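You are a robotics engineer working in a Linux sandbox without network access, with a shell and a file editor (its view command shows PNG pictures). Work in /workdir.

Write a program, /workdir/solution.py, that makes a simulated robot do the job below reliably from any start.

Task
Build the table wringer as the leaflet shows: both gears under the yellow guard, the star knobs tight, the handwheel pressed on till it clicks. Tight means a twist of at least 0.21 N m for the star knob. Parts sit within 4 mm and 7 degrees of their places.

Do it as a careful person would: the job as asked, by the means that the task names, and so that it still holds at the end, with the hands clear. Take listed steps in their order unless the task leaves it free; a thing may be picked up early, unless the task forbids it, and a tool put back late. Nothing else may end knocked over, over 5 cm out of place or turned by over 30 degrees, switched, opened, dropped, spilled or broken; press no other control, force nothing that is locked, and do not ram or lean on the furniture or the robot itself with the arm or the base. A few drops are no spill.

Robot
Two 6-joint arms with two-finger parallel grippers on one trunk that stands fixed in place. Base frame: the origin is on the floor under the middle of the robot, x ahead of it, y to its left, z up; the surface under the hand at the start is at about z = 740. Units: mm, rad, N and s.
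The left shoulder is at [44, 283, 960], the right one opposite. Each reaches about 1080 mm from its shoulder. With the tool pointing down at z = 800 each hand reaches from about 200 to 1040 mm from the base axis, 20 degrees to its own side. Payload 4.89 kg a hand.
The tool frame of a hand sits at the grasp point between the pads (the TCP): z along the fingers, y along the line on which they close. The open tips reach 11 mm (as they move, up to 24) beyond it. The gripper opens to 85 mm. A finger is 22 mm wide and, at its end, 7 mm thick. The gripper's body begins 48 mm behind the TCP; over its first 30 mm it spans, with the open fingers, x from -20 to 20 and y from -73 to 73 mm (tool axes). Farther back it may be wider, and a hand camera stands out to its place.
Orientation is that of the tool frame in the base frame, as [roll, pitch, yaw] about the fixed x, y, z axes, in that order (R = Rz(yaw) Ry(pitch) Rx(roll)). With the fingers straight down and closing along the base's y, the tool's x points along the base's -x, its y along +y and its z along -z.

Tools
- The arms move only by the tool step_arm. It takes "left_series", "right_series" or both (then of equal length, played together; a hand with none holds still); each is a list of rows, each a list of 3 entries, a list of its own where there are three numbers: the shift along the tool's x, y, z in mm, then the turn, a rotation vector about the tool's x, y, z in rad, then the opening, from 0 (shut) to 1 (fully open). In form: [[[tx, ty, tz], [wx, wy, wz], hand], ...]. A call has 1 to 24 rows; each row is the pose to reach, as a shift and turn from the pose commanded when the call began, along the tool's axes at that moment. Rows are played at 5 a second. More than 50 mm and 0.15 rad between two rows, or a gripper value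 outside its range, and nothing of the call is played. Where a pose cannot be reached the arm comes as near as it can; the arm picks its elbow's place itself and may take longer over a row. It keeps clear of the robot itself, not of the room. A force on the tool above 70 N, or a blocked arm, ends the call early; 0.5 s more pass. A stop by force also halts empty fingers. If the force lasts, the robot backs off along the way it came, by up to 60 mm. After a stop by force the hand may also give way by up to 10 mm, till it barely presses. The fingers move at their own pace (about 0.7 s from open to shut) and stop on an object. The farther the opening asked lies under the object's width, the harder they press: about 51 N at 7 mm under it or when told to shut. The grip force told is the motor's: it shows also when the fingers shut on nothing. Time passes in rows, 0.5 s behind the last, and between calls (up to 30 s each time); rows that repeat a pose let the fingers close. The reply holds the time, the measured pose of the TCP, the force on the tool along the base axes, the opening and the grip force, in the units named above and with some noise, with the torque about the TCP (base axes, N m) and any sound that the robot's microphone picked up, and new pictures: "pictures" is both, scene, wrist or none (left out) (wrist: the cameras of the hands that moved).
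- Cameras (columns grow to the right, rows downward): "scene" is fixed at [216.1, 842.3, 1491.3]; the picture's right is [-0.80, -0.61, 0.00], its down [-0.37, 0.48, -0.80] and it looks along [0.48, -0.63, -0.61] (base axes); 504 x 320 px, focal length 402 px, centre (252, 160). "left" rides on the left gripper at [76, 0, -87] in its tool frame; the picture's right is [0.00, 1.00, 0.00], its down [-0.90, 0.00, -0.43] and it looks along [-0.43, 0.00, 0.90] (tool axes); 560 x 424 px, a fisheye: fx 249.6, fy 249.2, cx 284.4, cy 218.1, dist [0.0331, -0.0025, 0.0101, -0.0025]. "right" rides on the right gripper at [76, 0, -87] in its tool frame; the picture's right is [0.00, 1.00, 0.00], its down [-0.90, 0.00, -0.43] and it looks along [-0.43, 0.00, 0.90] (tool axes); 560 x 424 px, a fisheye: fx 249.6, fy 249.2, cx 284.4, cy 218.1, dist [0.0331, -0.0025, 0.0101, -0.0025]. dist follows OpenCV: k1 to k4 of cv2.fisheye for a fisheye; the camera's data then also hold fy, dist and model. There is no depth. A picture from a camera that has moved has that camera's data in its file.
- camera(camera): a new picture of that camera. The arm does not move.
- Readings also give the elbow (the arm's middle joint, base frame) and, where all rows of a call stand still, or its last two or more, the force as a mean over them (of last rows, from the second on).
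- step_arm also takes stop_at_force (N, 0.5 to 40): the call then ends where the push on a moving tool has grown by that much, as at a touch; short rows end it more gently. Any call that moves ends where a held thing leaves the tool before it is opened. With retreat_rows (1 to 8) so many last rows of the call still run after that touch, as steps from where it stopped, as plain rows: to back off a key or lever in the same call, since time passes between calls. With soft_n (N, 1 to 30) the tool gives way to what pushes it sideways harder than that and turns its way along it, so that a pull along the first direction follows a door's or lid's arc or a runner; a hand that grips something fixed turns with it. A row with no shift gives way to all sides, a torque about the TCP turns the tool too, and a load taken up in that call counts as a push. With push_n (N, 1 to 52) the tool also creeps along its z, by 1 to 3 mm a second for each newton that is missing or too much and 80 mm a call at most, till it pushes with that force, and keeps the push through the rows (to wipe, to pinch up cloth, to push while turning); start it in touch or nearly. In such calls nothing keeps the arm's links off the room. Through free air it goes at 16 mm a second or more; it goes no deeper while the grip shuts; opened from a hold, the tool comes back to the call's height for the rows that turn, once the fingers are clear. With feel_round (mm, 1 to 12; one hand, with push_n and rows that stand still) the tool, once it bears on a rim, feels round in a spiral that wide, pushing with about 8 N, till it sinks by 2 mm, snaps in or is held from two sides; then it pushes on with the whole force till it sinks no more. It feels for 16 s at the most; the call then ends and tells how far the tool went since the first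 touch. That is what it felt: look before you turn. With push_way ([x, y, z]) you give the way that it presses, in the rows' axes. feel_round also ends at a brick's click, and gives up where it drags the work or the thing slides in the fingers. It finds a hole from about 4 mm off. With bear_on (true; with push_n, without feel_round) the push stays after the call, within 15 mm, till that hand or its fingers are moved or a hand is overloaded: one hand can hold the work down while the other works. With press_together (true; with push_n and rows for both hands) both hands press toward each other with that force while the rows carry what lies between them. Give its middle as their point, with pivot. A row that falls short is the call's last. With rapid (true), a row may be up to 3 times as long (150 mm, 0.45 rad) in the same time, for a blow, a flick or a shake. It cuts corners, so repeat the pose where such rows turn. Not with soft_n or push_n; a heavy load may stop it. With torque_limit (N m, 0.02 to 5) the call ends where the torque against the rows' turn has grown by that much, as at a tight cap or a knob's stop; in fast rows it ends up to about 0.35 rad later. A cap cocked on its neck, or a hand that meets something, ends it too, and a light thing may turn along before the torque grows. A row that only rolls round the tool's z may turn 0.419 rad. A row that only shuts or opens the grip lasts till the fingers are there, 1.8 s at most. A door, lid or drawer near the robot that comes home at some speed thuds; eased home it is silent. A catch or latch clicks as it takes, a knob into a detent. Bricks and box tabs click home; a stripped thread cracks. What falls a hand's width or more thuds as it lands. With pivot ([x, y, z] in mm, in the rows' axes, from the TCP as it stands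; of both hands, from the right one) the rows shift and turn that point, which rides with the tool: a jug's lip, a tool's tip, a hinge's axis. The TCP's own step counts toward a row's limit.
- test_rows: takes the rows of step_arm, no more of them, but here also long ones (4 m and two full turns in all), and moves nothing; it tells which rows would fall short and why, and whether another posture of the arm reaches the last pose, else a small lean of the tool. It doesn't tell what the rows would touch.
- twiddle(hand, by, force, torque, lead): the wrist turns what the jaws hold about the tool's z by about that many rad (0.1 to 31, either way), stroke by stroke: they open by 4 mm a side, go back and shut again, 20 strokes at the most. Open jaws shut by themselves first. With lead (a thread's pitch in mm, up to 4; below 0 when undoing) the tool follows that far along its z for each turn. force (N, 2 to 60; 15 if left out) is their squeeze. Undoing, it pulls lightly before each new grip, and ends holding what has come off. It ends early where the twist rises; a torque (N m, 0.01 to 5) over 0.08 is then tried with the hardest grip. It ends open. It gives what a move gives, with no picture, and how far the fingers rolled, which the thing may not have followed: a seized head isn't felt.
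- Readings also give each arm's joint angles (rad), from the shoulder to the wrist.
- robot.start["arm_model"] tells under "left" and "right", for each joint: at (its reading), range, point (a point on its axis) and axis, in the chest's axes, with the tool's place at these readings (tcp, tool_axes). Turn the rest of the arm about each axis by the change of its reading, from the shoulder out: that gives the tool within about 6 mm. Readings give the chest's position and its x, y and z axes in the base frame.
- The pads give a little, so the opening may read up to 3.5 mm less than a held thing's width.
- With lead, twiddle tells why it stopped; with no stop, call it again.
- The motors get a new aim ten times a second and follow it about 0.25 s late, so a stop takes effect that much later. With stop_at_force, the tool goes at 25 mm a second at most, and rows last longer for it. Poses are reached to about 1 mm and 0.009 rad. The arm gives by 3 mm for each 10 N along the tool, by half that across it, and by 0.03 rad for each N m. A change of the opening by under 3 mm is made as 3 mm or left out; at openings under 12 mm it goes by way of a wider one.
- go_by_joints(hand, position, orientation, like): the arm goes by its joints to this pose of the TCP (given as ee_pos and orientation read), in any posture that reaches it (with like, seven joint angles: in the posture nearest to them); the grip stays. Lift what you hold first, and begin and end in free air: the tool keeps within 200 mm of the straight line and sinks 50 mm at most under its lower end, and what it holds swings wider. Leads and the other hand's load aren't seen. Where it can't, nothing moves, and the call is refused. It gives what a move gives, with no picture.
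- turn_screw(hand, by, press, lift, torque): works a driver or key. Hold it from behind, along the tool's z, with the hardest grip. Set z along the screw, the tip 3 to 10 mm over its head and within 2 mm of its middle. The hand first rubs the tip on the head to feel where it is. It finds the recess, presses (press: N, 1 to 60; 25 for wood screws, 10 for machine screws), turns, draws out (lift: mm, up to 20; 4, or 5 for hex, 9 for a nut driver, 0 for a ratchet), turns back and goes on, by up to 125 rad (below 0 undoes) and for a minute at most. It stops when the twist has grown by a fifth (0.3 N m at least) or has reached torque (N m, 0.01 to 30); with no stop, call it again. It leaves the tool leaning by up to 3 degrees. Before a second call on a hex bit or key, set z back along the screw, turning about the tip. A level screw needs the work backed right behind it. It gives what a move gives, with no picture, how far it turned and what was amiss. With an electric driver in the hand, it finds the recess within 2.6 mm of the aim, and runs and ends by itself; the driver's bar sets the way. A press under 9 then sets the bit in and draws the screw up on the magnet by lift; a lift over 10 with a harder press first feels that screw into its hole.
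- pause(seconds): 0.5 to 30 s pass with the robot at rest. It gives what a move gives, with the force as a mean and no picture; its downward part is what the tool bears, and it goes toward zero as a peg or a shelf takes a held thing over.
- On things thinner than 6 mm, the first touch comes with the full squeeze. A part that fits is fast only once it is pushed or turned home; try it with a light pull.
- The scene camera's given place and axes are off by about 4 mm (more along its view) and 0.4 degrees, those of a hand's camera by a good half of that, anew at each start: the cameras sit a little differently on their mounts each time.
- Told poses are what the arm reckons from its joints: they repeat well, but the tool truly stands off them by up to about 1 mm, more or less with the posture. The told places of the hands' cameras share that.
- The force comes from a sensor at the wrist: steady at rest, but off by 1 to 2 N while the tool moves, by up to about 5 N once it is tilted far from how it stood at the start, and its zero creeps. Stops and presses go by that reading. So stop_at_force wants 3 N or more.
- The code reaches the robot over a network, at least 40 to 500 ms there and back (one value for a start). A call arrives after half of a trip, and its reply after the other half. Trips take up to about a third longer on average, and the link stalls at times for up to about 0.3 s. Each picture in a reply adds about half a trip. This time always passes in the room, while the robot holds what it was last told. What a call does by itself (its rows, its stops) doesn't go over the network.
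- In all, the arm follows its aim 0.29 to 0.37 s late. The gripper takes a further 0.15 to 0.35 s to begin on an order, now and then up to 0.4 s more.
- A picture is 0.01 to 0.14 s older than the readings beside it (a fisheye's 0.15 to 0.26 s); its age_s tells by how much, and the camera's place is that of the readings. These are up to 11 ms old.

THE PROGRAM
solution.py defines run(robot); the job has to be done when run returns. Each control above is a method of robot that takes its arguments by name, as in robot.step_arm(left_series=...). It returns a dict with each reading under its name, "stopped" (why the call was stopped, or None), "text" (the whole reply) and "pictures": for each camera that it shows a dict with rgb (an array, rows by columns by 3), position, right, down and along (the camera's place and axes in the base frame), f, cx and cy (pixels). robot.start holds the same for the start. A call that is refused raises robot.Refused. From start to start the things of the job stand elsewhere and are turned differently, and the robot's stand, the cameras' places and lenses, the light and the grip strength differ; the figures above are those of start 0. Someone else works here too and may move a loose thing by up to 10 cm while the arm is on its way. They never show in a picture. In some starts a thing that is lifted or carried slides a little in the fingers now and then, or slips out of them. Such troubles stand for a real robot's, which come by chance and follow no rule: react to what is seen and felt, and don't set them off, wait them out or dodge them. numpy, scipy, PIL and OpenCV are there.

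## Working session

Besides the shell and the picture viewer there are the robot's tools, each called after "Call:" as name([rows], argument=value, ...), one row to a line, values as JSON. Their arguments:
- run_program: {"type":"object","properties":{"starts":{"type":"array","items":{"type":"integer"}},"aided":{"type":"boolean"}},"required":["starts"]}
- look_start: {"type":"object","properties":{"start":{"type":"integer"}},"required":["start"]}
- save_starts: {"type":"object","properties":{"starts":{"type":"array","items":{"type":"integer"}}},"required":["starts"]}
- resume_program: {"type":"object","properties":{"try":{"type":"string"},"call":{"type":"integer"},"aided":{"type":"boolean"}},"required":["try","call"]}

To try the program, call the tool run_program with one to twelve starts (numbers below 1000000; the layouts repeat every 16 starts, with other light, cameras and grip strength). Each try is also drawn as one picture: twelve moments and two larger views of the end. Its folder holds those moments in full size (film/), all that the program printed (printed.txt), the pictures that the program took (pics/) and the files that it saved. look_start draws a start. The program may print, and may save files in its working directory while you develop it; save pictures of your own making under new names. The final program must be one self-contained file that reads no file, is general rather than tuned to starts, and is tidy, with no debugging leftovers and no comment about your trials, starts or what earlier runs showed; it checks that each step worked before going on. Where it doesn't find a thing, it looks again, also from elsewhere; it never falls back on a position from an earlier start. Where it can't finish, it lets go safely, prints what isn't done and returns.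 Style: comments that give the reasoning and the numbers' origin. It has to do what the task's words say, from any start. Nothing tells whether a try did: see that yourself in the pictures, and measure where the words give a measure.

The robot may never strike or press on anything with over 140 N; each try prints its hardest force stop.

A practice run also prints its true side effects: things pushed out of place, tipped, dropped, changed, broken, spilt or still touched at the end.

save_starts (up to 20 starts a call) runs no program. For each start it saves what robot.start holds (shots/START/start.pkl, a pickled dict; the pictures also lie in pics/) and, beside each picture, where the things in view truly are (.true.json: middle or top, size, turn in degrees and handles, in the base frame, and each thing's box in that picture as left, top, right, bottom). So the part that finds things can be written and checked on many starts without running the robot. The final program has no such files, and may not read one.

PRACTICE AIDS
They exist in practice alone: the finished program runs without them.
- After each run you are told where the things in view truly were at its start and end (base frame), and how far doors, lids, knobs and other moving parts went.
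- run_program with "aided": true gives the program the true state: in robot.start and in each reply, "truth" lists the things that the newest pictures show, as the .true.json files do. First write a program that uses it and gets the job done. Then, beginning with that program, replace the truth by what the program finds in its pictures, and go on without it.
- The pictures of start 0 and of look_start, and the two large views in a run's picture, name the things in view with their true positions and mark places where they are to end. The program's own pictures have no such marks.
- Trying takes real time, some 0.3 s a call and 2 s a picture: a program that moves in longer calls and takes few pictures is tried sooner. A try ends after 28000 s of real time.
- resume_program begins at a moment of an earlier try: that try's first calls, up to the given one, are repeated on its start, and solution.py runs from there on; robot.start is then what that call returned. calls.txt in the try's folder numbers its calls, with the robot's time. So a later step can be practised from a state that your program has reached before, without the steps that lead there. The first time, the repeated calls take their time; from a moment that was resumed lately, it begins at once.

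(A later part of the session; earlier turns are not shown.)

```bash
cd /workdir/dev; cat src/65_search.py src/70_room.py src/75_bench.py
```

```text
# ---------------------------------------------------------------- finding parts

CELL = 3.0  # of the map from above; about two pixels
FLAT = np.array([8, 8, 0.3, 0.001, 0.001, 0.2])  # how far off a part may be that stands on the table


def footprint(shape, lie, level):
    """A kernel for the map from above: positive on a shape's cut at a level, negative round it."""
    half = int(norm(shape.size) / 2 / CELL) + 6
    inside = np.zeros((2 * half + 1,) * 2, np.uint8)
    for prism in shape.solids:
        corners = carry(lie, prism.corners)
        if corners[:, 2].min() <= level <= corners[:, 2].max():
            cells = 16 * (corners[:, 1::-1] / CELL + half)
            cv2.fillConvexPoly(inside, cv2.convexHull(cells.round().astype(np.int32)), 1, shift=4)
    inside = cv2.dilate(inside, cv2.getStructuringElement(cv2.MORPH_ELLIPSE, (3, 3)))  # for blur
    around = cv2.dilate(inside, cv2.getStructuringElement(cv2.MORPH_ELLIPSE, (9, 9))) - inside
    return (inside / inside.sum() - around / around.sum()).astype(np.float32)


def patches(kind, lie, views, known):
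    """Where the views show patches of a kind's colour and outline: for each, poses to try."""
    level = lie[2, 3] + kind.level
    grid = ground_grid(TABLE + level, CELL)
    votes, weights = np.zeros((2, *grid.shape[:2]), np.float32)
    for view in views:
        pixels = view.pixels(grid)
        weight = (sample(view.clear * ~view.covered(known), pixels)
                  * (300 / norm(grid - view.eye)) ** 3)  # near views are sharper and steeper
        votes += weight * sample(np.float32(view.coloured(kind.colour)), pixels)
        weights += weight
    chart = votes / (weights + 0.05)
    length = kind.shape.size[:2].max()
    yaws = np.arange(0, kind.period - 0.01, np.pi / max(6, int(length / 8)))
    scores = np.array([cv2.filter2D(chart, -1, footprint(kind.shape, turn(yaw * Z) @ lie, level))
                       for yaw in yaws])
    best = scores.max(0)
    least = max(0.15, 0.6 * best.max())
    for _ in range(5):
        row, column = np.unravel_index(best.argmax(), best.shape)
        if best[row, column] < least:
            break
        near = norm(grid - grid[row, column]) < max(20, length / 3)
        best[near] = 0
        poses = [on_table(*grid[near][score[near].argmax(), :2], yaw) @ lie
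                 for yaw, score in zip(yaws, scores)]
        if length > 60:  # a long patch tells the heading but for a half turn, and its ends poorly
            first = scores[:, row, column].argmax()
            ends = poses[first % round(np.pi / yaws[1])::round(np.pi / yaws[1])]
            poses = [pose @ shift(slide * X) for pose in ends for slide in (0, -12, 12)]
        yield poses


def best_fit(kind, guesses, views, known):
    """Fits a kind's edges from several first guesses; gives the best pose and the share found."""
    middle = carry(guesses[0], kind.shape.middle)
    views = sorted((view for view in views if view.shows(middle[None])[0]),
                   key=lambda view: norm(view.eye - middle))[:4]
    screens = [thing for thing in known if norm(thing.middle - middle) < 350]
    marks = [np.float32(view.coloured(kind.mark[1])) for view in views] if kind.mark else []

    def merit(result):
        pose, found = result
        return found + sum(0.3 / len(marks) * sample(mask, view.pixels(carry(pose, np.array([kind.mark[0]]))))[0]
                           for mask, view in zip(marks, views))

    pose, _ = max((fit(kind.shape, guess, views, FLAT, (6, 4, 3, 2), screens) for guess in guesses), key=merit)
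    return fit(kind.shape, pose, views, FLAT, (3, 2, 1.5), screens)

# ---------------------------------------------------------------- paths and grips

ROOMY = 25.0  # gap kept on the way from place to place
TIGHT = 5.0  # least gap at a grip: the models and the arm are each good to 1 or 2 mm
LIFT = 40.0  # takes a part out of its stand and over its low neighbours

# Taking a part somewhere: `tool` is the tool's pose in the part's frame, `goal` the part's new pose.
Move = collections.namedtuple("Move", "cost part arm grip tool goal")


def way_through(*offsets):
    """The shifts, some 20 mm apart, along straight lines from a place through offsets from it."""
    corners = [np.eye(4)] + [shift(offset) for offset in offsets]
    return np.vstack([corners[:1]] + [between(a, b) for a, b in zip(corners, corners[1:])])


UP = way_through(LIFT * Z)


class Room:
    """The two arms and what stands on the table; plans moves that touch nothing."""

    def __init__(self, robot):
        self.robot = robot
        self.arms = self.left, self.right = Arm(robot, "left"), Arm(robot, "right")
        self.things = []
        self.near_edge = np.inf  # least x at which something was found on the table

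    def other(self, arm):
        return self.right if arm is self.left else self.left

    def gaps(self, arm, joints, opening, ignore=(), loaded=False, alone=False):
        """For rows of joint angles, the least gap between the arm and the rest."""
        balls = arm.balls(joints, opening, loaded)
        gaps = balls[..., 2] - balls[..., 3] - TABLE + 2
        for thing in self.things:
            if thing is not arm.load and thing not in ignore:
                gaps = np.minimum(gaps, thing.gaps(balls))
        gaps += 3 * (balls[..., 3] < 6.5)  # the pads' place is known best, and they have to come near
        if not alone:
            other = self.other(arm)
            theirs = other.balls(other.joints(other.pose)[None], other.opening)[0]
            for ball in theirs[theirs[:, 3] > 7]:
                gaps = np.minimum(gaps, norm(balls[..., :3] - ball[:3]) - balls[..., 3] - ball[3] - 15)
        return gaps.min(1)

    def route(self, arm, goal):
        """Tool poses along a free way to the goal, or None.

        The joints move evenly, so the wrist never winds up.  Where something is in the way,
        the arm first lifts from the shoulder, which raises the hand without turning it.
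        """
        ends = arm.joints(np.array([arm.pose, goal]))
        if np.isnan(ends).any():
            return None
        opening = max(arm.opening, arm.asked)
        end_gaps = self.gaps(arm, ends, opening, loaded=True)
        lever = np.array([900, 900, 650, 350, 300, 120])  # mm of travel for a radian of each joint
        lifts = sorted(itertools.product([0, 0.05, 0.1, 0.17, 0.26, 0.38], repeat=2), key=sum)
        for pair in lifts:
            high = ends - np.outer(pair, [0, 1, 0, 1, 0, 0])
            corners = [ends[0], high[0], high[1], ends[1]]
            joints = np.vstack([np.linspace(a, b, int(norm((b - a) * lever) / 15) + 2)
                                for a, b in zip(corners, corners[1:])])
            poses = arm.skeleton(joints)[0]
            # Near its ends the way may be as narrow as they are.
            away = norm(poses[:, None, :3, 3] - poses[[0, -1], :3, 3])
            need = np.minimum(ROOMY, (end_gaps - 2 + 0.25 * np.maximum(0, away - 70)).min(1))
            if np.all(self.gaps(arm, joints, opening, loaded=True) >= need):
                return thinned(np.vstack([poses[:-1], [goal]]), 35 if arm.load else 45)
        return None

    def travel(self, arm, goal):
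        way = self.route(arm, goal)
        if way is None:
            raise Trouble(f"no free way for the {arm.side} arm")
        if not arm.play(way):
            raise Trouble(f"the {arm.side} arm was stopped on its way: {arm.stopped}")

    def both(self, ways, opening, **options):
        for arm in self.arms:
            arm.asked = opening
        return play_together(self.arms, ways, **options)

    def park(self, arm):
        """High up at its own side an arm is out of the other's way."""
        goal = shift(560, -arm.sense * 380, TABLE + 300) @ DOWN
        if norm(arm.pose[:3, 3] - goal[:3, 3]) > 30:
            self.travel(arm, goal)

    def crowding(self, arm, tool, grip, way, ignore):
        """Cost of gripping or letting go at a pose: loaded along a way from it, empty behind it."""
        loaded, empty = arm.joints(way @ tool), arm.joints(np.linspace(tool, arm.behind(tool), 5))
        if not np.all(np.vstack([loaded, empty])[:, 2] > 0.2):  # a nearly straight elbow, or NaN
            return np.inf
        gap = min(self.gaps(arm, loaded, grip.width, ignore, alone=True).min(),
                  self.gaps(arm, empty, grip.opening, ignore, alone=True).min())
        return np.inf if gap < TIGHT else 4 * max(0, 1 - gap / 15) ** 2

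    def access(self, arm, part, grip, poses, prices, way, limit=np.inf):
        """Of several poses of a part, the one that suits a grip best: its cost and the pose.

        `way` holds the motions, in the room, that the part makes from there: one row for
        all poses, or one for each.
        """
        tools = poses @ grip.pose
        ways = np.broadcast_to(way.reshape(len(way), -1, 4, 4), (len(way), len(poses), 4, 4))
        costs = effort(arm, ways @ tools) + prices
        best = np.inf, None
        for i in np.argsort(costs)[:30]:  # gaps take long to work out, so the likeliest first
            if costs[i] >= min(best[0], limit):
                break
            cost = costs[i] + self.crowding(arm, tools[i], grip, ways[:, i], [part])
            if cost < best[0]:
                best = cost, poses[i]
        return best

    def choose(self, parts, goals, prices, way, fitting=True):
        """The best Move that takes one of the parts to one of the goals in one grip, or None."""
        best = None
        holds = sorted((grip for grip in parts[0].kind.holds if grip.fits or not fitting),
                       key=lambda grip: grip.cost)
        for grip, arm, part in itertools.product(holds, self.arms, parts):
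            limit = (best.cost if best else np.inf) - grip.cost
            held = part.pose @ turn(grip.skew * Z)
            taking, start = self.access(arm, part, grip, held @ part.kind.copies, 0, UP, limit)
            if taking < limit:
                leaving, goal = self.access(arm, part, grip, goals, prices, way, limit - taking)
                if taking + leaving < limit:
                    best = Move(grip.cost + taking + leaving, part, arm, grip,
                                inv(part.pose) @ start @ grip.pose, goal @ inv(start) @ held)
        return best

    def free_spots(self, part, keep_out=()):
        """Poses on the table where a part has room round it, and a price for how little."""
        # The table is known to go as far toward the robot as things were found on it.
        spots = np.array([on_table(x, y, yaw) for x in np.arange(self.near_edge + 20, 940, 35)
                          for y in np.arange(-480, 481, 40) for yaw in np.arange(12) * 30 * DEG])
        own = part.shape.balls[part.shape.balls[:, 2] < 20]
        middles = own[:, :3] @ spots[:, :3, :3].transpose(0, 2, 1) + spots[:, None, :3, 3]
        balls = np.dstack([middles, np.broadcast_to(own[:, 3] + 15, middles.shape[:2])])
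        gaps = np.where(middles[..., 0].min(1) > self.near_edge, ROOMY, 0)
        for thing in [*self.things, *keep_out]:
            if thing is not part:
                gaps = np.minimum(gaps, thing.gaps(balls).min(1))
        prices = np.maximum(0, 1 - gaps / ROOMY) + norm(spots[:, :3, 3] - part.pose[:3, 3]) / 500
        return spots[gaps > 0], prices[gaps > 0]

    def stopover(self, part, goals, prices, way):
        """A Move to a place on the table from where some arm can take the part to a goal."""
        spots, spot_prices = self.free_spots(part)
        onward = np.full(len(spots), np.inf)
        for arm, grip in itertools.product(self.arms, part.kind.holds):
            if grip.fits and grip.cost < onward.min(initial=np.inf) + 2:
                leaving, _ = self.access(arm, part, grip, goals, prices, way)
                onward = np.minimum(onward, grip.cost + leaving + effort(arm, spots[None] @ grip.pose))
        return self.choose([part], spots, onward + spot_prices, UP, fitting=False)


def effort(arm, tools):
    """How hard it is for an arm to pass through tool poses (first index); upright is easiest."""
    strain = arm.strain(tools)
    return (strain.mean(0) + strain.max(0)) / 2 + (1 + tools[0, ..., 2, 2]) / 2


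def thinned(poses, step):
    """As few of the poses as keep the rows within step_arm's limits (50 mm, 0.15 rad)."""
    kept, last = [], poses[0]
    for pose, following in zip(poses, poses[1:]):
        way = twist(inv(last) @ following)
        if norm(way[:3]) > step or norm(way[3:]) > 0.135:
            kept += list(between(last, pose, step, 0.135))
            last = pose
    return np.array(kept + list(between(last, poses[-1], step, 0.135)))



# ---------------------------------------------------------------- knowing what stands where

# Share of a part's edges that the pictures show.  On the right part it is 0.5 to 0.95,
# on clutter up to 0.45, on the bare table under 0.15.
SURE, LIKELY, PRESENT = 0.55, 0.45, 0.3
# Places (x, y to the arm's own side) from which the cameras see the whole table: first and second try.
LOOKOUTS = ([(830, 480), (790, 170)], [(640, 560), (660, 300), (850, 320), (680, 40)])
# Large parts of a telling colour first: what they take up is left out when the others are sought.
SEARCH_ORDER = (BLUE, CREAM, BOARD, WHEEL, BAR, GUARD, SPRING, BRONZE, BLACK, KNOB, PAN)


class Bench(Room):
    """Looks for the parts and keeps their poses up to date."""

    def __init__(self, robot):
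        super().__init__(robot)
        self.frame = self.rest = None  # the wringer's frame and the rollers' rest

    def loose(self, kind=None):
        return [thing for thing in self.things if isinstance(thing, Part) and thing.seat is None
                and thing is not self.frame and kind in (None, thing.kind)]

    def besides(self, part):
        return [thing for thing in self.things if thing is not part]

    def place_frame(self, pose):
        self.frame.pose = pose
        for thing in self.things:
            if isinstance(thing, Part) and thing.seat is not None:
                thing.pose = pose @ thing.seat

    def views_from(self, arm, poses):
        """Pictures from those of the tool poses that the empty hand can get to."""
        self.park(self.other(arm))
        arm.asked = FULL_OPENING  # open fingers leave the middle of the picture free
        views = []
        for pose in poses:
            if arm.strain(pose) < np.inf and self.route(arm, pose) is not None:
                self.travel(arm, pose)
                views.append(arm.look())
        return views

    def overview(self, places):
        return [view for arm in self.arms for view in self.views_from(
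            arm, [shift(x, -arm.sense * y, TABLE + 290) @ DOWN for x, y in places])]

    def look_closer(self, point):
        """Two pictures of a point from nearby and from different sides."""
        sight = unit([-0.26, 0, 0.97])  # in the tool frame: near the picture's middle, clear of the fingers
        options = []
        for arm, far, lean, side in itertools.product(
                self.arms, (230, 290, 360), (-15, 0, 20, 40), (-70, -35, 0, 35, 70)):
            pose = (shift(point) @ turn(side * DEG * Z) @ turn(-lean * DEG * Y) @ DOWN
                    @ shift(-CAMERA_AT - far * sight))
            eye, cost = carry(pose, CAMERA_AT), arm.strain(pose) + far / 100 + abs(side) / 200
            # Parts not yet found may stand anywhere; but for the frame none is over 100 mm high.
            if (cost < np.inf and pose[2, 3] > TABLE + 135
                    and self.gaps(arm, arm.joints(pose)[None], FULL_OPENING, alone=True)[0] > ROOMY):
                hidden = any(thing.shape.hides(carry(inv(thing.pose), point[None]),
                                               carry(inv(thing.pose), eye))[0] for thing in self.things)
                options.append((cost + 3 * hidden, arm, pose, eye))
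        views = []
        for _, arm, pose, eye in sorted(options, key=lambda option: option[0]):
            if len(views) < 2 and all(norm(eye - view.eye) > 90 for view in views):
                views += self.views_from(arm, [pose])
        return views

    def find(self, kind, views):
        """The pose of one more part of a kind.  Further pictures that it takes are added to `views`."""
        inspected, lookouts = [], [LOOKOUTS[1]]
        for _ in range(8):
            fits = [best_fit(kind, guesses, views, self.things)
                    for guesses in patches(kind, shift(kind.rest * Z), views, self.things)]
            doubtful = []
            for pose, found in sorted(fits, key=lambda result: -result[1]):
                middle = carry(pose, kind.shape.middle)
                seen_close = any(norm(middle - point) < 40 for point in inspected)
                if found >= (LIKELY if seen_close and not doubtful else SURE):
                    return pose
                if found >= PRESENT and not seen_close:
                    doubtful.append(middle)
            if doubtful:
                inspected.append(doubtful[0])
                views += self.look_closer(doubtful[0])
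            elif lookouts:
                views += self.overview(lookouts.pop())
            else:
                break
        raise Trouble(f"no {kind.name} was found")

    def calibrate(self, arm):
        """Finds how the camera sits on the hand, from pictures of the frame with the hand turned."""
        side, (x, y, _) = -arm.sense, self.frame.middle
        place = shift(min(x - 50, 810), y + side * 140, TABLE + 225)
        views = self.views_from(arm, [
            place @ turn(-lean * DEG * Y) @ turn(-side * tilt * DEG * X) @ DOWN @ turn(side * roll * DEG * Z)
            for lean, tilt, roll in [(15, 0, -150), (15, 0, -70), (15, 0, 0), (15, 0, 80), (35, 0, 0), (10, 30, 60)]])
        pose, found = fit(FRAME.shape, self.frame.pose, views, FLAT, (8, 6, 4, 3))
        if len(views) >= 3:
            pose, found = fit(FRAME.shape, pose, views, [3, 3, 0.1, 0.001, 0.001, 0.02],
                              (4, 3, 2, 2, 1.5, 1.5), mount=True)
        if found < PRESENT:
            arm.mount = np.eye(4)
            raise Trouble("the frame is not where it was seen")
        self.frame.pose = pose
        return views

    def survey(self):
        """Finds the frame, all parts and, under them, their stands."""
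        self.things = []
        views = self.overview(LOOKOUTS[0])
        self.frame = Part(FRAME, self.find(FRAME, views))
        self.things.append(self.frame)
        for arm in self.right, self.left:
            views += self.calibrate(arm)
        for kind in SEARCH_ORDER:
            for _ in range(kind.count):
                self.things.append(Part(kind, self.find(kind, views)))
            if kind is CREAM:
                self.rest = stand(ROLLER_REST, self.things[-2:])
                self.things.append(self.rest)
            elif kind in (BOARD, WHEEL):
                self.things.append(stand(BOARD_REST if kind is BOARD else WHEEL_REST, self.loose(kind)))
        self.near_edge = min(thing.balls[:, 0].min() for thing in self.things)

    def recheck(self):
        """Looks over the table again, and seeks whatever is no longer where it was."""
        views = self.overview(LOOKOUTS[0])
        lost = []
        for part in [self.frame] + self.loose():
            pose, found = best_fit(part.kind, [part.pose], views, self.besides(part))
            if found >= LIKELY:
                part.pose = pose
            else:
                lost.append(part)
        self.things = [thing for thing in self.things if thing not in lost]
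        try:
            while lost:
                lost[0].pose = self.find(lost[0].kind, views)
                self.things.append(lost.pop(0))
        finally:
            self.things += lost
            self.place_frame(self.frame.pose)

    def sight_frame(self, views, doubt=2.0):
        """Measures the frame anew.  Seen from where the hand works, the arm's own errors drop out."""
        pose, found = fit(FRAME.shape, self.frame.pose, views, [doubt, doubt, 0.7, 0.001, 0.001, doubt / 200],
                          (2.5 * doubt, 5, 3, 2, 1.5), self.besides(self.frame))
        if found < PRESENT:
            raise Trouble("the frame is not where it was")
        self.place_frame(pose)

    def sight_load(self, arm, view):
        """Measures how the part sits between the pads; it may have slid or swung along them."""
        part, pads = arm.load, arm.pose @ shift(12 * Z)
        still = fit(part.shape, part.pose, [view], [1, 0.3, 1, 0.003, 0.02, 0.005], (5, 3, 2, 1.5), axes=pads)
        slid = max((fit(part.shape, pads @ shift(x, 0, z) @ inv(pads) @ part.pose, [view],
                        [3, 0.3, 3, 0.003, 0.1, 0.005], (9, 6, 4, 3, 2, 1.5), axes=pads)
                    for x in (-5, 0, 5) for z in (-3, 0, 5)), key=lambda result: result[1])
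        part.pose, found = slid if slid[1] > still[1] + 0.08 else still
        arm.in_hand = inv(arm.pose) @ part.pose
        if found < PRESENT:
            raise Trouble(f"the {part.kind.name} does not sit in the hand as it should")


def stand(shape, parts):
    """The stand on which parts were laid out: midway under them, and turned like them."""
    x, y, _ = np.mean([part.pose[:3, 3] for part in parts], 0)
    return Thing(shape, on_table(x, y, yaw_of(parts[0].pose)))
```

```bash
cd /workdir/dev; cat src/80_handling.py; sed -n 1,260p src/85_build.py
```

```text
# ---------------------------------------------------------------- taking and leaving parts

class Hands(Bench):
    """Takes parts up and puts them down."""

    def take(self, move):
        """Grips a part, after a last look at it, and lifts it."""
        arm, part, grip = move.arm, move.part, move.grip
        self.park(self.other(arm))
        arm.asked = min(FULL_OPENING, grip.opening)
        self.travel(arm, arm.behind(part.pose @ move.tool))
        pose, found = fit(part.shape, part.pose, [arm.look()], [3, 3, 0.3, 0.001, 0.001, 0.05],
                          (8, 6, 4, 3, 2, 1.5), self.besides(part))
        if found < PRESENT or norm(pose[:3, 3] - part.pose[:3, 3]) > 8:
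            raise Trouble(f"the {part.kind.name} is not where it was")
        part.pose = part.taken_from = pose
        tool = pose @ move.tool
        arm.line(tool @ shift(-25 * Z))
        arm.line(tool, stop_at_force=10)
        if norm(arm.pose[:3, 3] - tool[:3, 3]) > 4:
            arm.line(arm.behind(tool))
            raise Trouble(f"the fingers met something at the {part.kind.name}")
        arm.grip(grip.width - 8)  # that far under the width they press with their whole force
        if not arm.holds() or abs(arm.opening - grip.width) > 5:
            arm.grip(grip.opening)
            arm.line(arm.behind(tool))
            raise Trouble(f"the fingers missed the {part.kind.name}")
        # The pads centre and align the part; only the tool's error along them stays.
        error = twist(inv(tool) @ arm.pose) * [1, 0, 1, 0, 1, 0]
        arm.load, arm.in_hand = part, inv(tool @ untwist(error)) @ pose @ turn(grip.skew * Z)
        if not arm.line(shift(LIFT * Z) @ arm.pose) or not arm.holds():
            raise Trouble(f"the {part.kind.name} did not come up with the hand")

    def let_go(self, arm):
        arm.load = None
        arm.grip(arm.opening + PLAY + 1)
        arm.line(arm.behind(arm.pose))

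    def set_down(self, arm, goal):
        """Puts what an arm holds on the table or on a stand."""
        part = arm.load
        self.travel(arm, shift(LIFT * Z) @ goal @ inv(arm.in_hand))
        self.sight_load(arm, arm.look())
        self.lower(arm, goal)
        if abs(part.pose[2, 3] - goal[2, 3]) > 6:
            arm.line(shift(LIFT * Z) @ arm.pose)
            raise Trouble(f"the {part.kind.name} met something as it was put down")
        self.let_go(arm)
        part.pose = on_table(*part.pose[:2, 3], yaw_of(goal), goal[2, 3] - TABLE)

    def lower(self, arm, goal):
        tool = goal @ inv(arm.in_hand)
        arm.line(shift(12 * Z) @ tool)
        arm.line(shift(-4 * Z) @ tool, 5, stop_at_force=5)

    def fetch(self, kind, goals, prices, way):
        """Takes a loose part in a grip that suits one of the goals, by way of the table if need be."""
        parts = self.loose(kind)
        for _ in range(3):
            move = self.choose(parts, goals, prices, way)
            if move:
                self.take(move)
                return move
            # Rollers and the wheel would not stay where they are put.
            moves = [self.stopover(part, goals, prices, way) for part in parts if not kind.rest]
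            moves = [move for move in moves if move]
            if not moves:
                break
            move = min(moves, key=lambda move: move.cost)
            self.take(move)
            self.set_down(move.arm, move.goal)
        raise Trouble(f"no grip brings a {kind.name} to its place")

    def free_hands(self):
        """Puts back whatever is still held, and gets both arms out of the way."""
        for arm in sorted(self.arms, key=lambda arm: arm.load is None):
            part = arm.load
            if part and arm.holds():
                self.travel(arm, shift(LIFT * Z) @ part.taken_from @ inv(arm.in_hand))
                self.lower(arm, part.taken_from)
                self.let_go(arm)
            if part:
                arm.load, part.pose = None, part.taken_from
            self.park(arm)


# ---------------------------------------------------------------- the job

# A part that is lowered into the frame: its seat there, from how high over that it comes, from
# how far in front it comes to that height, and how far it may slide down its slot by itself.
Step = collections.namedtuple("Step", "kind seat rise door drops", defaults=(0, (0,)))
STEPS = ([Step(BRONZE, shift(s * POST_X, 0, SILL), 130, drops=(0, 3, 20, 35, 50, 66)) for s in BOTH]
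         + [Step(PAN, shift(0, 0, BASE_TOP), 90, 120),  # in over the legs, between the posts
            Step(CREAM, shift(0, 0, 65), 135), Step(BLUE, shift(0, 0, 101), 100)]
         + [Step(BLACK, shift(s * POST_X, 0, 109), 75, drops=(0, 3, 5)) for s in BOTH]
         + [Step(SPRING, shift(s * POST_X, 0, 129), 55) for s in BOTH]
         + [Step(GUARD, shift(-141, 0, 38), 105),
            Step(BAR, shift(0, 0, POST_TOP), 40, 70)])  # from in front, since it hides the studs
KNOB_STEPS = [Step(KNOB, shift(s * POST_X, -s * STUD_Y, 162), 30) for s in BOTH]
WHEEL_SEAT = shift(148.2, 0, 65)

STROKE = 120 * DEG  # of the hand round a stud
PITCH, THREAD = 1.0, 5.5  # the knob goes down 1 mm a turn, and so far in all
TWIST = 0.36  # N m; 0.21 is asked for, and the wrist's reading is good to about 0.05
OVER_KNOBS = 205.0  # height at which a board passes over the frame


def pinch(end, far):
    """The pose, in a board's frame, of a hand whose shut fingertips press on one of its ends.

    A hand that grips a board has no room beside the rollers.  Leaning outward, these pass
    the posts; for the far board they also lean toward the robot, for reach.
    """
    out, back, aside = (50 * DEG, 12 * DEG, 8) if far else (45 * DEG, 0, 0)
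    along = np.array([-end * np.sin(out), 0, -np.cos(out)])
    pose = shift(-along * tip_reach(0) - 7 * np.array([-end * np.cos(out), 0, np.sin(out)]))
    pose[:3, :3] = np.c_[-Y, np.cross(along, -Y), along]
    return shift(end * 100, aside, 4.5) @ turn(back * X) @ pose


def poke(point, end):
    """Poses of a hand whose shut fingertips press along the frame's x on a point at one end."""
    tip = shift(-10, 0, -tip_reach(0))  # leaning, it is their upper edge that touches
    return np.array([shift(point) @ turn((1 - end) * np.pi / 2 * Z) @ turn(roll * DEG * X)
                     @ turn((180 + 58) * DEG * Y) @ tip for roll in (0, -20, 20, -40, 40)])


def square(frame):
    """A frame's pose, or that turned half round: with +x to the robot's right and +y away from it."""
    return frame if frame[1, 0] < 0 else frame @ turn(np.pi * Z)


class Builder(Hands):
    """The steps of the leaflet."""

    # ---- the frame

    def awkwardness(self, frames):
        """For poses of the frame, how hard the steps at the edge of the arms' reach would be."""
        upright = inv(self.frame.pose) @ square(self.frame.pose)
        needs = [[(shift(step.rise * Z) @ step.seat @ step.kind.copies @ grip.pose, grip.cost)
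                  for grip in step.kind.holds if grip.fits]
                 for step in STEPS + KNOB_STEPS if step.kind in (PAN, BLUE, GUARD, BAR, KNOB)]
        needs += [[((upright @ shift(0, LEG_Y, OVER_KNOBS) @ pinch(end, True))[None], 0)] for end in BOTH]
        return sum(np.min([effort(arm, frames[None, :, None] @ tools).min(1) + cost
                           for tools, cost in need for arm in self.arms], 0) for need in needs)

    def station(self):
        """Where the frame is best built up, and the loose parts that are in the way of that."""
        now = self.frame.pose
        straight = yaw_of(now) - yaw_of(square(now)) - np.pi / 2
        poses = np.array([now] + [on_table(x, y, yaw) for x in np.arange(760, 960, 10)
                                  for y in np.arange(-150, 200, 25) for yaw in (straight, yaw_of(now))])
        costs = self.awkwardness(poses) + norm(poses[:, :3, 3] - now[:3, 3]) / 300
        costs[1:] += 1  # for the trouble of moving it at all
        others, best = self.besides(self.frame), (np.inf, now, [])
        gaps_now = np.array([self.frame.gaps(thing.balls).min() for thing in others])
        movable = np.array([thing in self.loose() and not thing.kind.rest for thing in others])
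        for i in np.argsort(costs):
            if costs[i] >= best[0]:
                break
            swept = [Thing(FRAME.shape, pose) for pose in between(now, poses[i], 30)]
            gaps = np.array([min(frame.gaps(thing.balls).min() for frame in swept) for thing in others])
            met = gaps < np.minimum(gaps_now - 1, np.where(movable, 15, 5))
            if np.all(movable[met]) and costs[i] + 0.7 * met.sum() < best[0]:
                best = costs[i] + 0.7 * met.sum(), poses[i], [t for t, hit in zip(others, met) if hit]
        return best[1:]

    def leg_grip(self, arm, frames):
        """The tool's best pose, in the frame, for holding the near leg on an arm's side while it moves."""
        end = arm.sense
        upright = inv(self.frame.pose) @ square(self.frame.pose)
        options = []
        # Each of these clears the frame and the other hand, since it comes from outside.
        for lean, side in itertools.product((15, 30, 45), (20, 40)):
            tool = (upright @ shift(end * LEG_X, -LEG_Y, 58) @ turn((90 + end * side) * DEG * Z)
                    @ turn(-lean * DEG * Y) @ DOWN @ shift(-12 * Z))
            tools = np.vstack([frames @ tool, frames[[0, -1]] @ tool @ shift(-50 * Z)])
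            if effort(arm, tools) < np.inf:
                gap = self.gaps(arm, arm.joints(tools), 40, [self.frame], alone=True).min()
                options.append((effort(arm, tools) + max(0, 1 - gap / 15) * 4 + (gap < TIGHT) * 100, tool))
        cost, tool = min(options, key=lambda option: option[0], default=(np.inf, None))
        if cost >= 100:
            raise Trouble("the hands cannot get at the frame's legs")
        return tool

    def bring_frame(self):
        """Slides the bare frame, by its two near legs, to where all its seats are within reach."""
        goal, in_the_way = self.station()
        if norm(twist(inv(goal) @ self.frame.pose)) < 0.01:
            return
        for part in in_the_way:
            swept = [Thing(FRAME.shape, pose) for pose in between(self.frame.pose, goal, 30)]
            move = self.choose([part], *self.free_spots(part, swept), UP, fitting=False)
            if not move:
                raise Trouble(f"a {part.kind.name} is in the frame's way")
            self.take(move)
            self.set_down(move.arm, move.goal)
        frames = np.vstack([[self.frame.pose], between(self.frame.pose, goal, 30)])
        holds = [self.leg_grip(arm, frames) for arm in self.arms]
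        for arm, hold in zip(self.arms, holds):
            arm.asked = 35
            self.travel(arm, self.frame.pose @ hold @ shift(-50 * Z))
        self.sight_frame([arm.look() for arm in self.arms], 3)
        start = self.frame.pose
        try:
            if not self.both([between(arm.pose, start @ hold, count=4) for arm, hold in zip(self.arms, holds)],
                             35, stop_at_force=12):
                raise Trouble("the fingers met something at the frame's legs")
            self.both([[arm.pose] for arm in self.arms], 0)
            if not all(arm.holds() for arm in self.arms):
                raise Trouble("the fingers missed the frame's legs")
            if not self.both([between(start, goal, 10, 0.03) @ hold for hold in holds], 0):
                self.place_frame(on_table(*(self.left.pose @ inv(holds[0]))[:2, 3], yaw_of(start)))
                raise Trouble("the frame did not slide along")
            self.place_frame(goal)
        finally:
            self.both([[arm.pose] for arm in self.arms], 35)
            self.both([between(arm.pose, arm.pose @ shift(-50 * Z), count=3) for arm in self.arms], 35)
        self.sight_frame([arm.look() for arm in self.arms], 5)

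    # ---- parts that go in from above

    def bring_over(self, arm, place, offset):
        """Carries a part to an offset from its place in the frame, and measures both there."""
        self.travel(arm, shift(offset) @ self.frame.pose @ place @ inv(arm.in_hand))
        view = arm.look()
        self.sight_load(arm, view)
        self.sight_frame([view])

    def slide_in(self, arm, place, offset, slack):
        """Moves a part from an offset straight to its place; says whether it got within the slack."""
        goal, way = self.frame.pose @ place, -offset / norm(offset)
        tool = goal @ inv(arm.in_hand)

        def to_go():
            return (goal[:3, 3] - arm.load.pose[:3, 3]) @ way

        arm.line(shift(offset) @ tool)
        arm.line(shift(offset + 6 * way) @ tool)  # after a short move the tool stands truest
        arm.line(shift(1.5 * way) @ tool, 10, stop_at_force=10)
        for _ in range(4):  # it bears on a rim or rubs: feel for the way in, then go on straight
            before = to_go()
            if before < slack or not arm.holds():
                break
            arm.push(way, 10, 2, feel_round=4)
            if to_go() > before - 1.5:
                break
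            if to_go() > slack:
                arm.line(shift((to_go() + 1.5) * way) @ arm.pose, 10, stop_at_force=10)
        if not arm.holds():
            raise Trouble(f"the {arm.load.kind.name} slipped out of the hand")
        if to_go() < slack:
            return True
        arm.line(shift(-way * (norm(offset) - to_go())) @ arm.pose, 10)
        return False

    def enter(self, arm, place, offset, door=0 * Z, slack=2.5):
        """Brings a held part to its place in the frame, measuring anew whenever it does not go in."""
        for _ in range(3):
            self.bring_over(arm, place, offset + door)
            if self.slide_in(arm, place, offset, slack):
                return
            arm.line(shift(door) @ arm.pose)
        raise Trouble(f"the {arm.load.kind.name} does not go in")

    def check_seat(self, part, seat, views):
        """Sees that a part which was let go sits on its seat, and counts it as built in."""
        part.seat = seat
        self.place_frame(self.frame.pose)
        pose, found = fit(part.shape, part.pose, views, [2, 2, 2, 0.01, 0.01, 0.01], (5, 3, 2, 1.5),
                          self.besides(part))

    def insert(self, step):
        drops = np.repeat(step.drops, len(step.kind.copies))
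        goals = np.array([shift(drop * Z) @ self.frame.pose @ step.seat @ copy
                          for drop in step.drops for copy in step.kind.copies])
        door = -step.door * square(self.frame.pose)[:3, 1]
        ways = np.repeat(way_through(step.rise * Z, step.rise * Z + door)[:, None], len(goals), 1)
        ways[..., 2, 3] = np.maximum(0, ways[..., 2, 3] - drops)
        move = self.fetch(step.kind, goals, drops / 40, ways)
        place = inv(self.frame.pose) @ move.goal
        drop = place[2, 3] - step.seat[2, 3]
        self.enter(move.arm, place, (step.rise - drop) * Z, door)
        self.let_go(move.arm)
        self.check_seat(move.part, shift(-drop * Z) @ place, [move.arm.look()])

    # ---- the star knobs

    def fit_knob(self, step):
        seat = self.frame.pose @ step.seat
        way = np.vstack([way_through(step.rise * Z),
                         [about(seat[:3, 3], turn(-angle * Z)) for angle in np.linspace(0, STROKE, 5)]])
        move = self.fetch(KNOB, seat @ KNOB.copies, 0, way)
        arm, knob = move.arm, move.part
        place = inv(self.frame.pose) @ move.goal
        self.enter(arm, shift(THREAD * Z) @ place, (step.rise - THREAD) * Z)
        arm.push(-Z, 6)  # so that the thread takes
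        arm.load, knob.seat = None, place
        try:
            self.tighten(arm, knob.pose[:3, 3])
        finally:
            self.let_go(arm)
        self.check_seat(knob, place, [arm.look()])

    def tighten(self, arm, axis):
        """Screws a knob down by strokes round its stud; unlike the wrist's roll, they allow a leaning hand."""
        first, turned, running = arm.pose, 0.0, []

        def tool(angle):
            sunk = min(THREAD, turned * PITCH / (2 * np.pi))
            return shift(-sunk * Z) @ about(axis, turn(-angle * Z)) @ first

        def torque():
            return arm.moment[2] + np.cross((arm.pose[:3, 3] - axis) / 1000, arm.force)[2]

        def stroke(opening, angles):
            arm.asked = opening
            if not arm.play([arm.pose] + [tool(angle) for angle in angles], rapid=True):
                raise Trouble(f"the hand was stopped at the star knob: {arm.stopped}")

        angles = np.linspace(0, STROKE, 7)
        for _ in range(32):  # 18 strokes bring it down
            stroke(KNOB_WIDTH - 2, [*angles[1:], STROKE])  # so light a grip slips before harm is done
            turned += STROKE
            running.append(torque())
            stroke(KNOB_WIDTH + 10, angles[-2::-1])
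            if running[-1] > np.median(running) + 0.13 or len(running) > 21:
                arm.play([arm.pose] * 3)
                zero = torque()
                arm.grip(0)
                for _ in range(14):
                    arm.play([about(axis, turn(-0.025 * Z)) @ arm.pose] * 3)
                    if torque() - zero >= TWIST:
                        return
                stroke(KNOB_WIDTH + 10, [0])
        raise Trouble("the star knob does not get tight")

    # ---- the feed boards

    def lay_on_rest(self, holds):
        """Brings a board to the rollers' rest, now empty, where both hands get at its ends."""
        rest, shut = square(self.rest.pose), Grip(np.eye(4), 0, 0, False, 0)
        # Across the rest a board lies firmly on any two of its four ribs.
```

```bash
cd /workdir/dev; sed -n 261,470p src/85_build.py; cat dbg.py
```

```text
        spots = np.array([rest @ shift(along, across, 13.5) for along in range(-30, 31, 15)
                          for across in (-32, 0, 32)])
        prices = np.array([norm(spot[:2, 3] - rest[:2, 3]) / 100 + sum(
            self.crowding(arm, spot @ hold, shut, way_through(25 * (arm.sense * spot[:3, 0] + Z)), self.loose(BOARD))
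            for arm, hold in zip(self.arms, holds)) for spot in spots])
        for board in self.loose(BOARD):
            if norm(board.pose[:2, 3] - rest[:2, 3]) < 60:  # left there by an earlier try
                return board
        move = self.fetch(BOARD, (spots[:, None] @ BOARD.copies).reshape(-1, 4, 4), np.repeat(prices, 2), UP)
        self.set_down(move.arm, move.goal)
        return move.part

    def fit_board(self, far):
        holds = [pinch(arm.sense, far) for arm in self.arms]
        board = self.lay_on_rest(holds)
        board.pose = square(board.pose)
        for arm, hold in sorted(zip(self.arms, holds), key=lambda pair: pair[0].pose[2, 3]):
            arm.asked = 0
            self.travel(arm, board.pose @ shift(arm.sense * 25, 0, 25) @ hold)
        board.pose, found = fit(board.shape, board.pose, [arm.look() for arm in self.arms],
                                [3, 3, 1, 0.002, 0.002, 0.03], (8, 6, 4, 3, 2, 1.5), self.besides(board))
        if found < LIKELY:
            raise Trouble("the feed board is not where it was put")
        seat = inv(self.frame.pose) @ square(self.frame.pose) @ shift(0, LEG_Y if far else -LEG_Y, LEG_TOP)
        pair = Pair(self, board, holds)
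        try:
            pair.close()
            pair.carry(self.frame.pose @ seat @ shift(0, 2 if far else -2, 32), OVER_KNOBS if far else 110)
            pair.thread(seat)
        except Trouble:
            pair.put_back(OVER_KNOBS if far else 110)
            raise
        finally:
            pair.open()
        self.check_seat(board, seat, [arm.look() for arm in self.arms])
        for arm in self.arms:
            self.park(arm)

    # ---- the handwheel

    def hang_wheel(self):
        """Slides the wheel onto its shaft; turned by 50 degrees or so, the hand clears the post."""
        out = self.frame.pose[:3, 0]
        goals = np.array([self.frame.pose @ WHEEL_SEAT @ turn(angle * DEG * X) for angle in range(-70, 71, 10)])
        move = self.fetch(WHEEL, goals, 0, way_through(45 * out))
        place = inv(self.frame.pose) @ move.goal
        for arm in self.arms:
            arm.clicks = 0
        self.enter(move.arm, place, 28 * out, 17 * out, slack=4)
        self.let_go(move.arm)
        self.check_seat(move.part, place, [move.arm.look()])

    def touch(self, arm, point, end):
        """Brings an arm's shut fingertips, along the frame's x, against a point at one end of it."""
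        out, shut = end * self.frame.pose[:3, 0], Grip(np.eye(4), 0, 0, False, 0)
        cost, tool = self.access(arm, None, shut, shift(12 * out) @ self.frame.pose @ poke(point, end), 0,
                                 way_through(30 * out))
        if tool is None:
            raise Trouble("the hands cannot get at both ends of the frame")
        arm.asked = 0
        self.travel(arm, shift(30 * out) @ tool)
        arm.line(tool)
        if arm.line(shift(-18 * out) @ tool, 4, stop_at_force=5):
            arm.line(shift(30 * out) @ tool)
            raise Trouble("the fingertips did not meet the wringer")

    def press_wheel(self):
        """One hand backs the frame, which would slide at about 40 N; the other presses on the hub."""
        out = self.frame.pose[:3, 0]
        backing, pressing = self.arms if out[1] < 0 else self.arms[::-1]
        if any(arm.clicks for arm in self.arms):
            return
        self.park(backing)
        self.touch(pressing, carry(WHEEL_SEAT, 6.7 * X), 1)
        try:
            self.touch(backing, (-157.5, 0, 32), -1)
            for force in (16, 23, 30, 37, 44, 51):
                pressing.push(-out, force)
                if pressing.clicks:
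                    return
            raise Trouble("the handwheel does not click")
        finally:
            for arm, end in (pressing, 1), (backing, -1):
                arm.line(shift(40 * end * out) @ arm.pose)

    # ---- all of it

    def attempt(self, job):
        """Does one step.  After a mishap it frees the hands, looks over the table and tries again."""
        for number in range(5):
            try:
                if number:
                    self.free_hands()
                    if self.near_edge < np.inf:
                        self.recheck()
                job()
                return True
            except (Trouble, self.robot.Refused) as trouble:
                print("Trouble:", trouble)
        return False

    def jobs(self):
        return ([("finding the parts", self.survey), ("placing the frame", self.bring_frame)]
                + [(step.kind.name, functools.partial(self.insert, step)) for step in STEPS]
                + [(step.kind.name, functools.partial(self.fit_knob, step)) for step in KNOB_STEPS]
                + [("far feed board", functools.partial(self.fit_board, True)),
                   ("near feed board", functools.partial(self.fit_board, False)),
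                   ("handwheel", self.hang_wheel), ("pressing the handwheel on", self.press_wheel)])


class Pair:
    """Both hands, with a board between their shut fingertips."""

    def __init__(self, bench, board, holds):
        self.bench, self.arms, self.board = bench, bench.arms, board
        self.start, self.holds = board.pose, holds
        self.in_hands = [inv(hold) for hold in holds]
        self.holes = [arm.sense * LEG_X * X for arm in self.arms]

    def points(self):
        """Where the board's two holes are, each by the reckoning of the arm next to it."""
        return np.array([carry(arm.pose @ in_hand, hole)
                         for arm, in_hand, hole in zip(self.arms, self.in_hands, self.holes)])

    def pressing(self):
        left, right = self.points()
        return abs(norm(right - left) - 2 * LEG_X) < 8 and all(
            arm.sense * arm.force @ unit(right - left) > 5 for arm in self.arms)

    def press(self, ways):
        self.bench.both(ways, 0, press_together=True, push_n=12)

    def close(self):
        self.bench.both([between(arm.pose, self.start @ shift(arm.sense * 4 * X) @ hold, count=3)
                         for arm, hold in zip(self.arms, self.holds)], 0)
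        for _ in range(2):  # a call closes the hands by some 7 mm each
            self.press([[arm.pose] * 2 for arm in self.arms])
        if not self.pressing():
            raise Trouble("the hands did not meet the feed board")

    def move(self, targets, step=25.0):
        """Takes the two holes to two points, with the hands moving as one body."""
        now = self.points()
        start = shift(now.mean(0))
        end = shift(targets.mean(0)) @ turn(np.cross(unit(now[1] - now[0]), unit(targets[1] - targets[0])))
        way = between(start, end, step, 0.05)
        self.press([np.vstack([way, [end]]) @ inv(start) @ arm.pose for arm in self.arms])
        self.board.pose = self.arms[0].pose @ self.in_hands[0]
        if not self.pressing():
            raise Trouble("the feed board fell from between the hands")

    def carry(self, goal, height):
        """Up to a height over the table, across, and down to a pose."""
        targets = carry(goal, np.array(self.holes))
        for points in self.points(), targets:
            self.move(np.c_[points[:, :2], [TABLE + height] * 2])
            self.sight()
        self.move(targets)

    def sight(self):
        """Measures, for each hand, how the board lies before it; gives the pictures."""
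        views, others = [arm.look() for arm in self.arms], self.bench.besides(self.board)
        for i, (arm, view) in enumerate(zip(self.arms, views)):
            guess = arm.pose @ self.in_hands[i]
            pose, found = fit(self.board.shape, guess, [view], [1.5, 1.5, 1.5, 0.05, 0.02, 0.02],
                              (6, 4, 3, 2, 1.5), others, axes=guess @ shift(arm.sense * 90, 0, 4))
            if found >= PRESENT:
                self.in_hands[i], self.board.pose = inv(arm.pose) @ pose, pose
        return views

    def thread(self, seat):
        """Lowers the board over the pins of its two legs."""
        for nudge in (0, 0), (0, 1.5), (0, -1.5), (1.5, 0), (-1.5, 0):
            pins = []
            for view, hole in zip(self.sight(), self.holes):
                self.bench.sight_frame([view])
                pins.append(carry(self.bench.frame.pose @ seat, hole + [*nudge, 0]))
            pins = np.array(pins)
            self.move(pins + 16 * Z)
            self.move(pins + 14 * Z)  # the pins stand 11 mm high
            before = [arm.force[2] for arm in self.arms]
            self.move(pins + 7 * Z, 3)
            if all(arm.force[2] - zero < 4 for arm, zero in zip(self.arms, before)):
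                self.move(pins - Z, 3)
                return
            self.move(pins + 32 * Z)
        raise Trouble("the feed board does not go over its pins")

    def put_back(self, height):
        if self.pressing():
            self.carry(self.start, height)
        self.board.pose = self.start

    def open(self):
        left, right = self.points()
        self.bench.both([between(arm.pose, shift(25 * arm.sense * unit(right - left) + 10 * Z) @ arm.pose, count=3)
                         for arm in self.arms], 0)


def run(robot):
    builder = Builder(robot)
    jobs = builder.jobs()
    while jobs and builder.attempt(jobs[0][1]):
        print("Done:", jobs.pop(0)[0])
    builder.attempt(builder.free_hands)
    if jobs:
        print("Not done:", ", ".join(name for name, _ in jobs))

# ======================= development hooks (not part of the final program)
import pickle,sys,time,traceback
NAMES={'black pressure block':BLACK,'drip pan':PAN,'star knob':KNOB,'red spring':SPRING,'yellow gear guard':GUARD,'blue roller':BLUE,'bronze bearing block':BRONZE,'top bar':BAR,'feed board':BOARD,'cream roller':CREAM,'wringer frame':FRAME}
KINDS={k.name:k for k in list(NAMES.values())+[WHEEL]}
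np.set_printoptions(precision=2,suppress=True,linewidth=200)
def from_truth(t):
    k=NAMES[t['name']]; yaw=t['yaw']*DEG-(np.pi/2 if 'roller' in t['name'] else 0)
    P=on_table(*t['centre'][:2],yaw,k.rest); return Part(k,P@shift(-k.shape.middle*[1,1,0]))
def six(T): s=twist(T); return np.r_[s[:3],s[3:]/DEG].round(1).tolist()
ROOM=[]; TR=[None]
def log(*a):
    if TR[0] is None: TR[0]=open('trace.txt','w')
    print(*a,file=TR[0],flush=True)
class Logged:
    def __init__(s,r): s.r=r; s.start=r.start; s.n=0; s.t=0; s.Refused=r.Refused; s.truth=r.start.get('truth')
    def __getattr__(s,k):
        f=getattr(s.r,k)
        def g(**a):
            s.n+=1; o=f(**a); s.t=o.get('t',s.t); s.truth=o.get('truth',s.truth)
            if k=='camera': return o
            sides=[x for x in('left','right') if x+'_series' in a or a.get('hand')==x]
            opt=' '.join(f'{x[0]}{len(v)}' if 'series' in x else f'{x}={v}' for x,v in a.items() if x!='push_way')
            fr=sys._getframe(1); names=[]
            while fr and len(names)<2:
                if fr.f_code.co_name not in('play_together','play','line','both','press','w'): names.append(fr.f_code.co_name)
                fr=fr.f_back
            extra={x:v for x,v in o.items() if not x.startswith(('left_','right_','left joint','right joint','chest','pictures','truth','text','stopped','taken')) and x!='t'}
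            log(f"  {s.n} t={s.t} {'<'.join(names)} {opt} "+' '.join(f"p={o[x+'_ee_pos']} f={o[x+'_contact_force']} o={o[x+'_opening']} g={o[x+'_gripper_force']}"+(f" m={o[x+'_moment']}" if 'tighten' in names else '') for x in sides)+(f" STOP={str(o.get('stopped'))[:150]}" if o.get('stopped') else '')+(f' EXTRA={extra}' if extra else ''))
            return o
        return g
VIEWLOG=[]
_look=Arm.look
def look(arm):
    v=_look(arm); v.call=arm.robot.n
    VIEWLOG.append(dict(call=v.call,side=arm.side,tool=v.tool,opening=v.opening,mount=arm.mount,load=arm.load.kind.name if arm.load else None,in_hand=arm.in_hand,things=[(t.kind.name,t.pose) for t in ROOM[0].things if isinstance(t,Part)] if ROOM else []))
    pickle.dump(VIEWLOG,open('views.pkl','wb')); return v
Arm.look=look
_fit=fit
def fit(shape,pose,views,*a,**k):
    P,f=_fit(shape,pose,views,*a,**k); who=sys._getframe(1).f_code.co_name
    if who not in('<genexpr>','best_fit') and ROOM:
        log(f" FIT {who} {[x.name for x in KINDS.values() if x.shape is shape][0]} {[v.call for v in views]} {f:.2f} d={six(inv(pose)@P)}")
    return P,f
def wrap(cls,name,after):
    f=getattr(cls,name)
    def w(s,*a,**k):
        r=f(s,*a,**k); after(s,r,*a); return r
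    setattr(cls,name,w)
def _move(s,m,*a):
    if m: T=m.goal@inv(m.part.pose@turn(m.grip.skew*Z))@m.part.pose@m.tool; log(f" MOVE {m.part.kind.name} {m.arm.side} cost {m.cost:.1f} from {six(m.part.pose)} to {six(m.goal)} leans {np.degrees(np.arccos(-(m.part.pose@m.tool)[2,2])):.0f} {np.degrees(np.arccos(-T[2,2])):.0f} skew {m.grip.skew/DEG:.0f}")
_take=Hands.take
def take(s,m): _move(s,m); return _take(s,m)
Hands.take=take
wrap(Bench,'find',lambda s,r,k,v:log(f' FOUND {k.name} {six(r)} views {len(v)}'))
wrap(Builder,'station',lambda s,r:log(f' STATION {six(s.frame.pose)} -> {six(r[0])} clear {[p.kind.name for p in r[1]]}'))
wrap(Builder,'slide_in',lambda s,r,arm,place,*a:log(f' SLIDE {arm.load.kind.name} {r} {six(inv(s.frame.pose@place)@arm.load.pose)}'))
def _seat(s,r,part,*a):
    for t in s.robot.truth or []:
        if NAMES.get(t['name'],WHEEL if t['name']=='red handwheel' else None) is part.kind and norm(t['centre']-part.middle)<60: log(f" TRUTH {t['name']} {carry(inv(s.frame.pose),np.array(t['centre']))-carry(part.seat,part.shape.middle)} tilt {t['tilt']}")
wrap(Builder,'check_seat',_seat)
class _P(pickle.Pickler):
    def persistent_id(s,o):
        if isinstance(o,type) and globals().get(o.__name__) is o: return 'c'+o.__name__
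        if isinstance(o,Kind): return 'k'+o.name
        if isinstance(o,Logged): return 'robot'
        for k in KINDS.values():
            if o is k.shape: return 's'+k.name
def checkpoint(room):
    with open(f'state{room.robot.n}.pkl','wb') as f: _P(f).dump(room)
def restore(robot,run,n):
    robot=Logged(robot); robot.n=n
    class U(pickle.Unpickler):
        def persistent_load(s,i): return robot if i=='robot' else globals()[i[1:]] if i[0]=='c' else KINDS[i[1:]] if i[0]=='k' else KINDS[i[1:]].shape
    room=U(open(f'/workdir/runs/{run}/state{n}.pkl','rb')).load(); ROOM.append(room); return room
_init=Trouble.__init__
def _tinit(s,*a): _init(s,*a); log('TROUBLE',*a)
Trouble.__init__=_tinit
RESUME=None; LAST=99
def run(robot):
    if RESUME: b=restore(robot,*RESUME)
    else: b=Builder(Logged(robot)); b.done=0; ROOM.append(b)
    jobs=b.jobs(); t0=time.process_time()
    while b.done<min(LAST,len(jobs)):
        log('JOB',b.done,jobs[b.done][0],'call',b.robot.n,'t',b.robot.t,'cpu',round(time.process_time()-t0)); checkpoint(b)
        if not b.attempt(jobs[b.done][1]): print('Not done:',jobs[b.done][0],'call',b.robot.n); break
        b.done+=1
    b.attempt(b.free_hands); print('jobs done',b.done,'of',len(jobs))
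```

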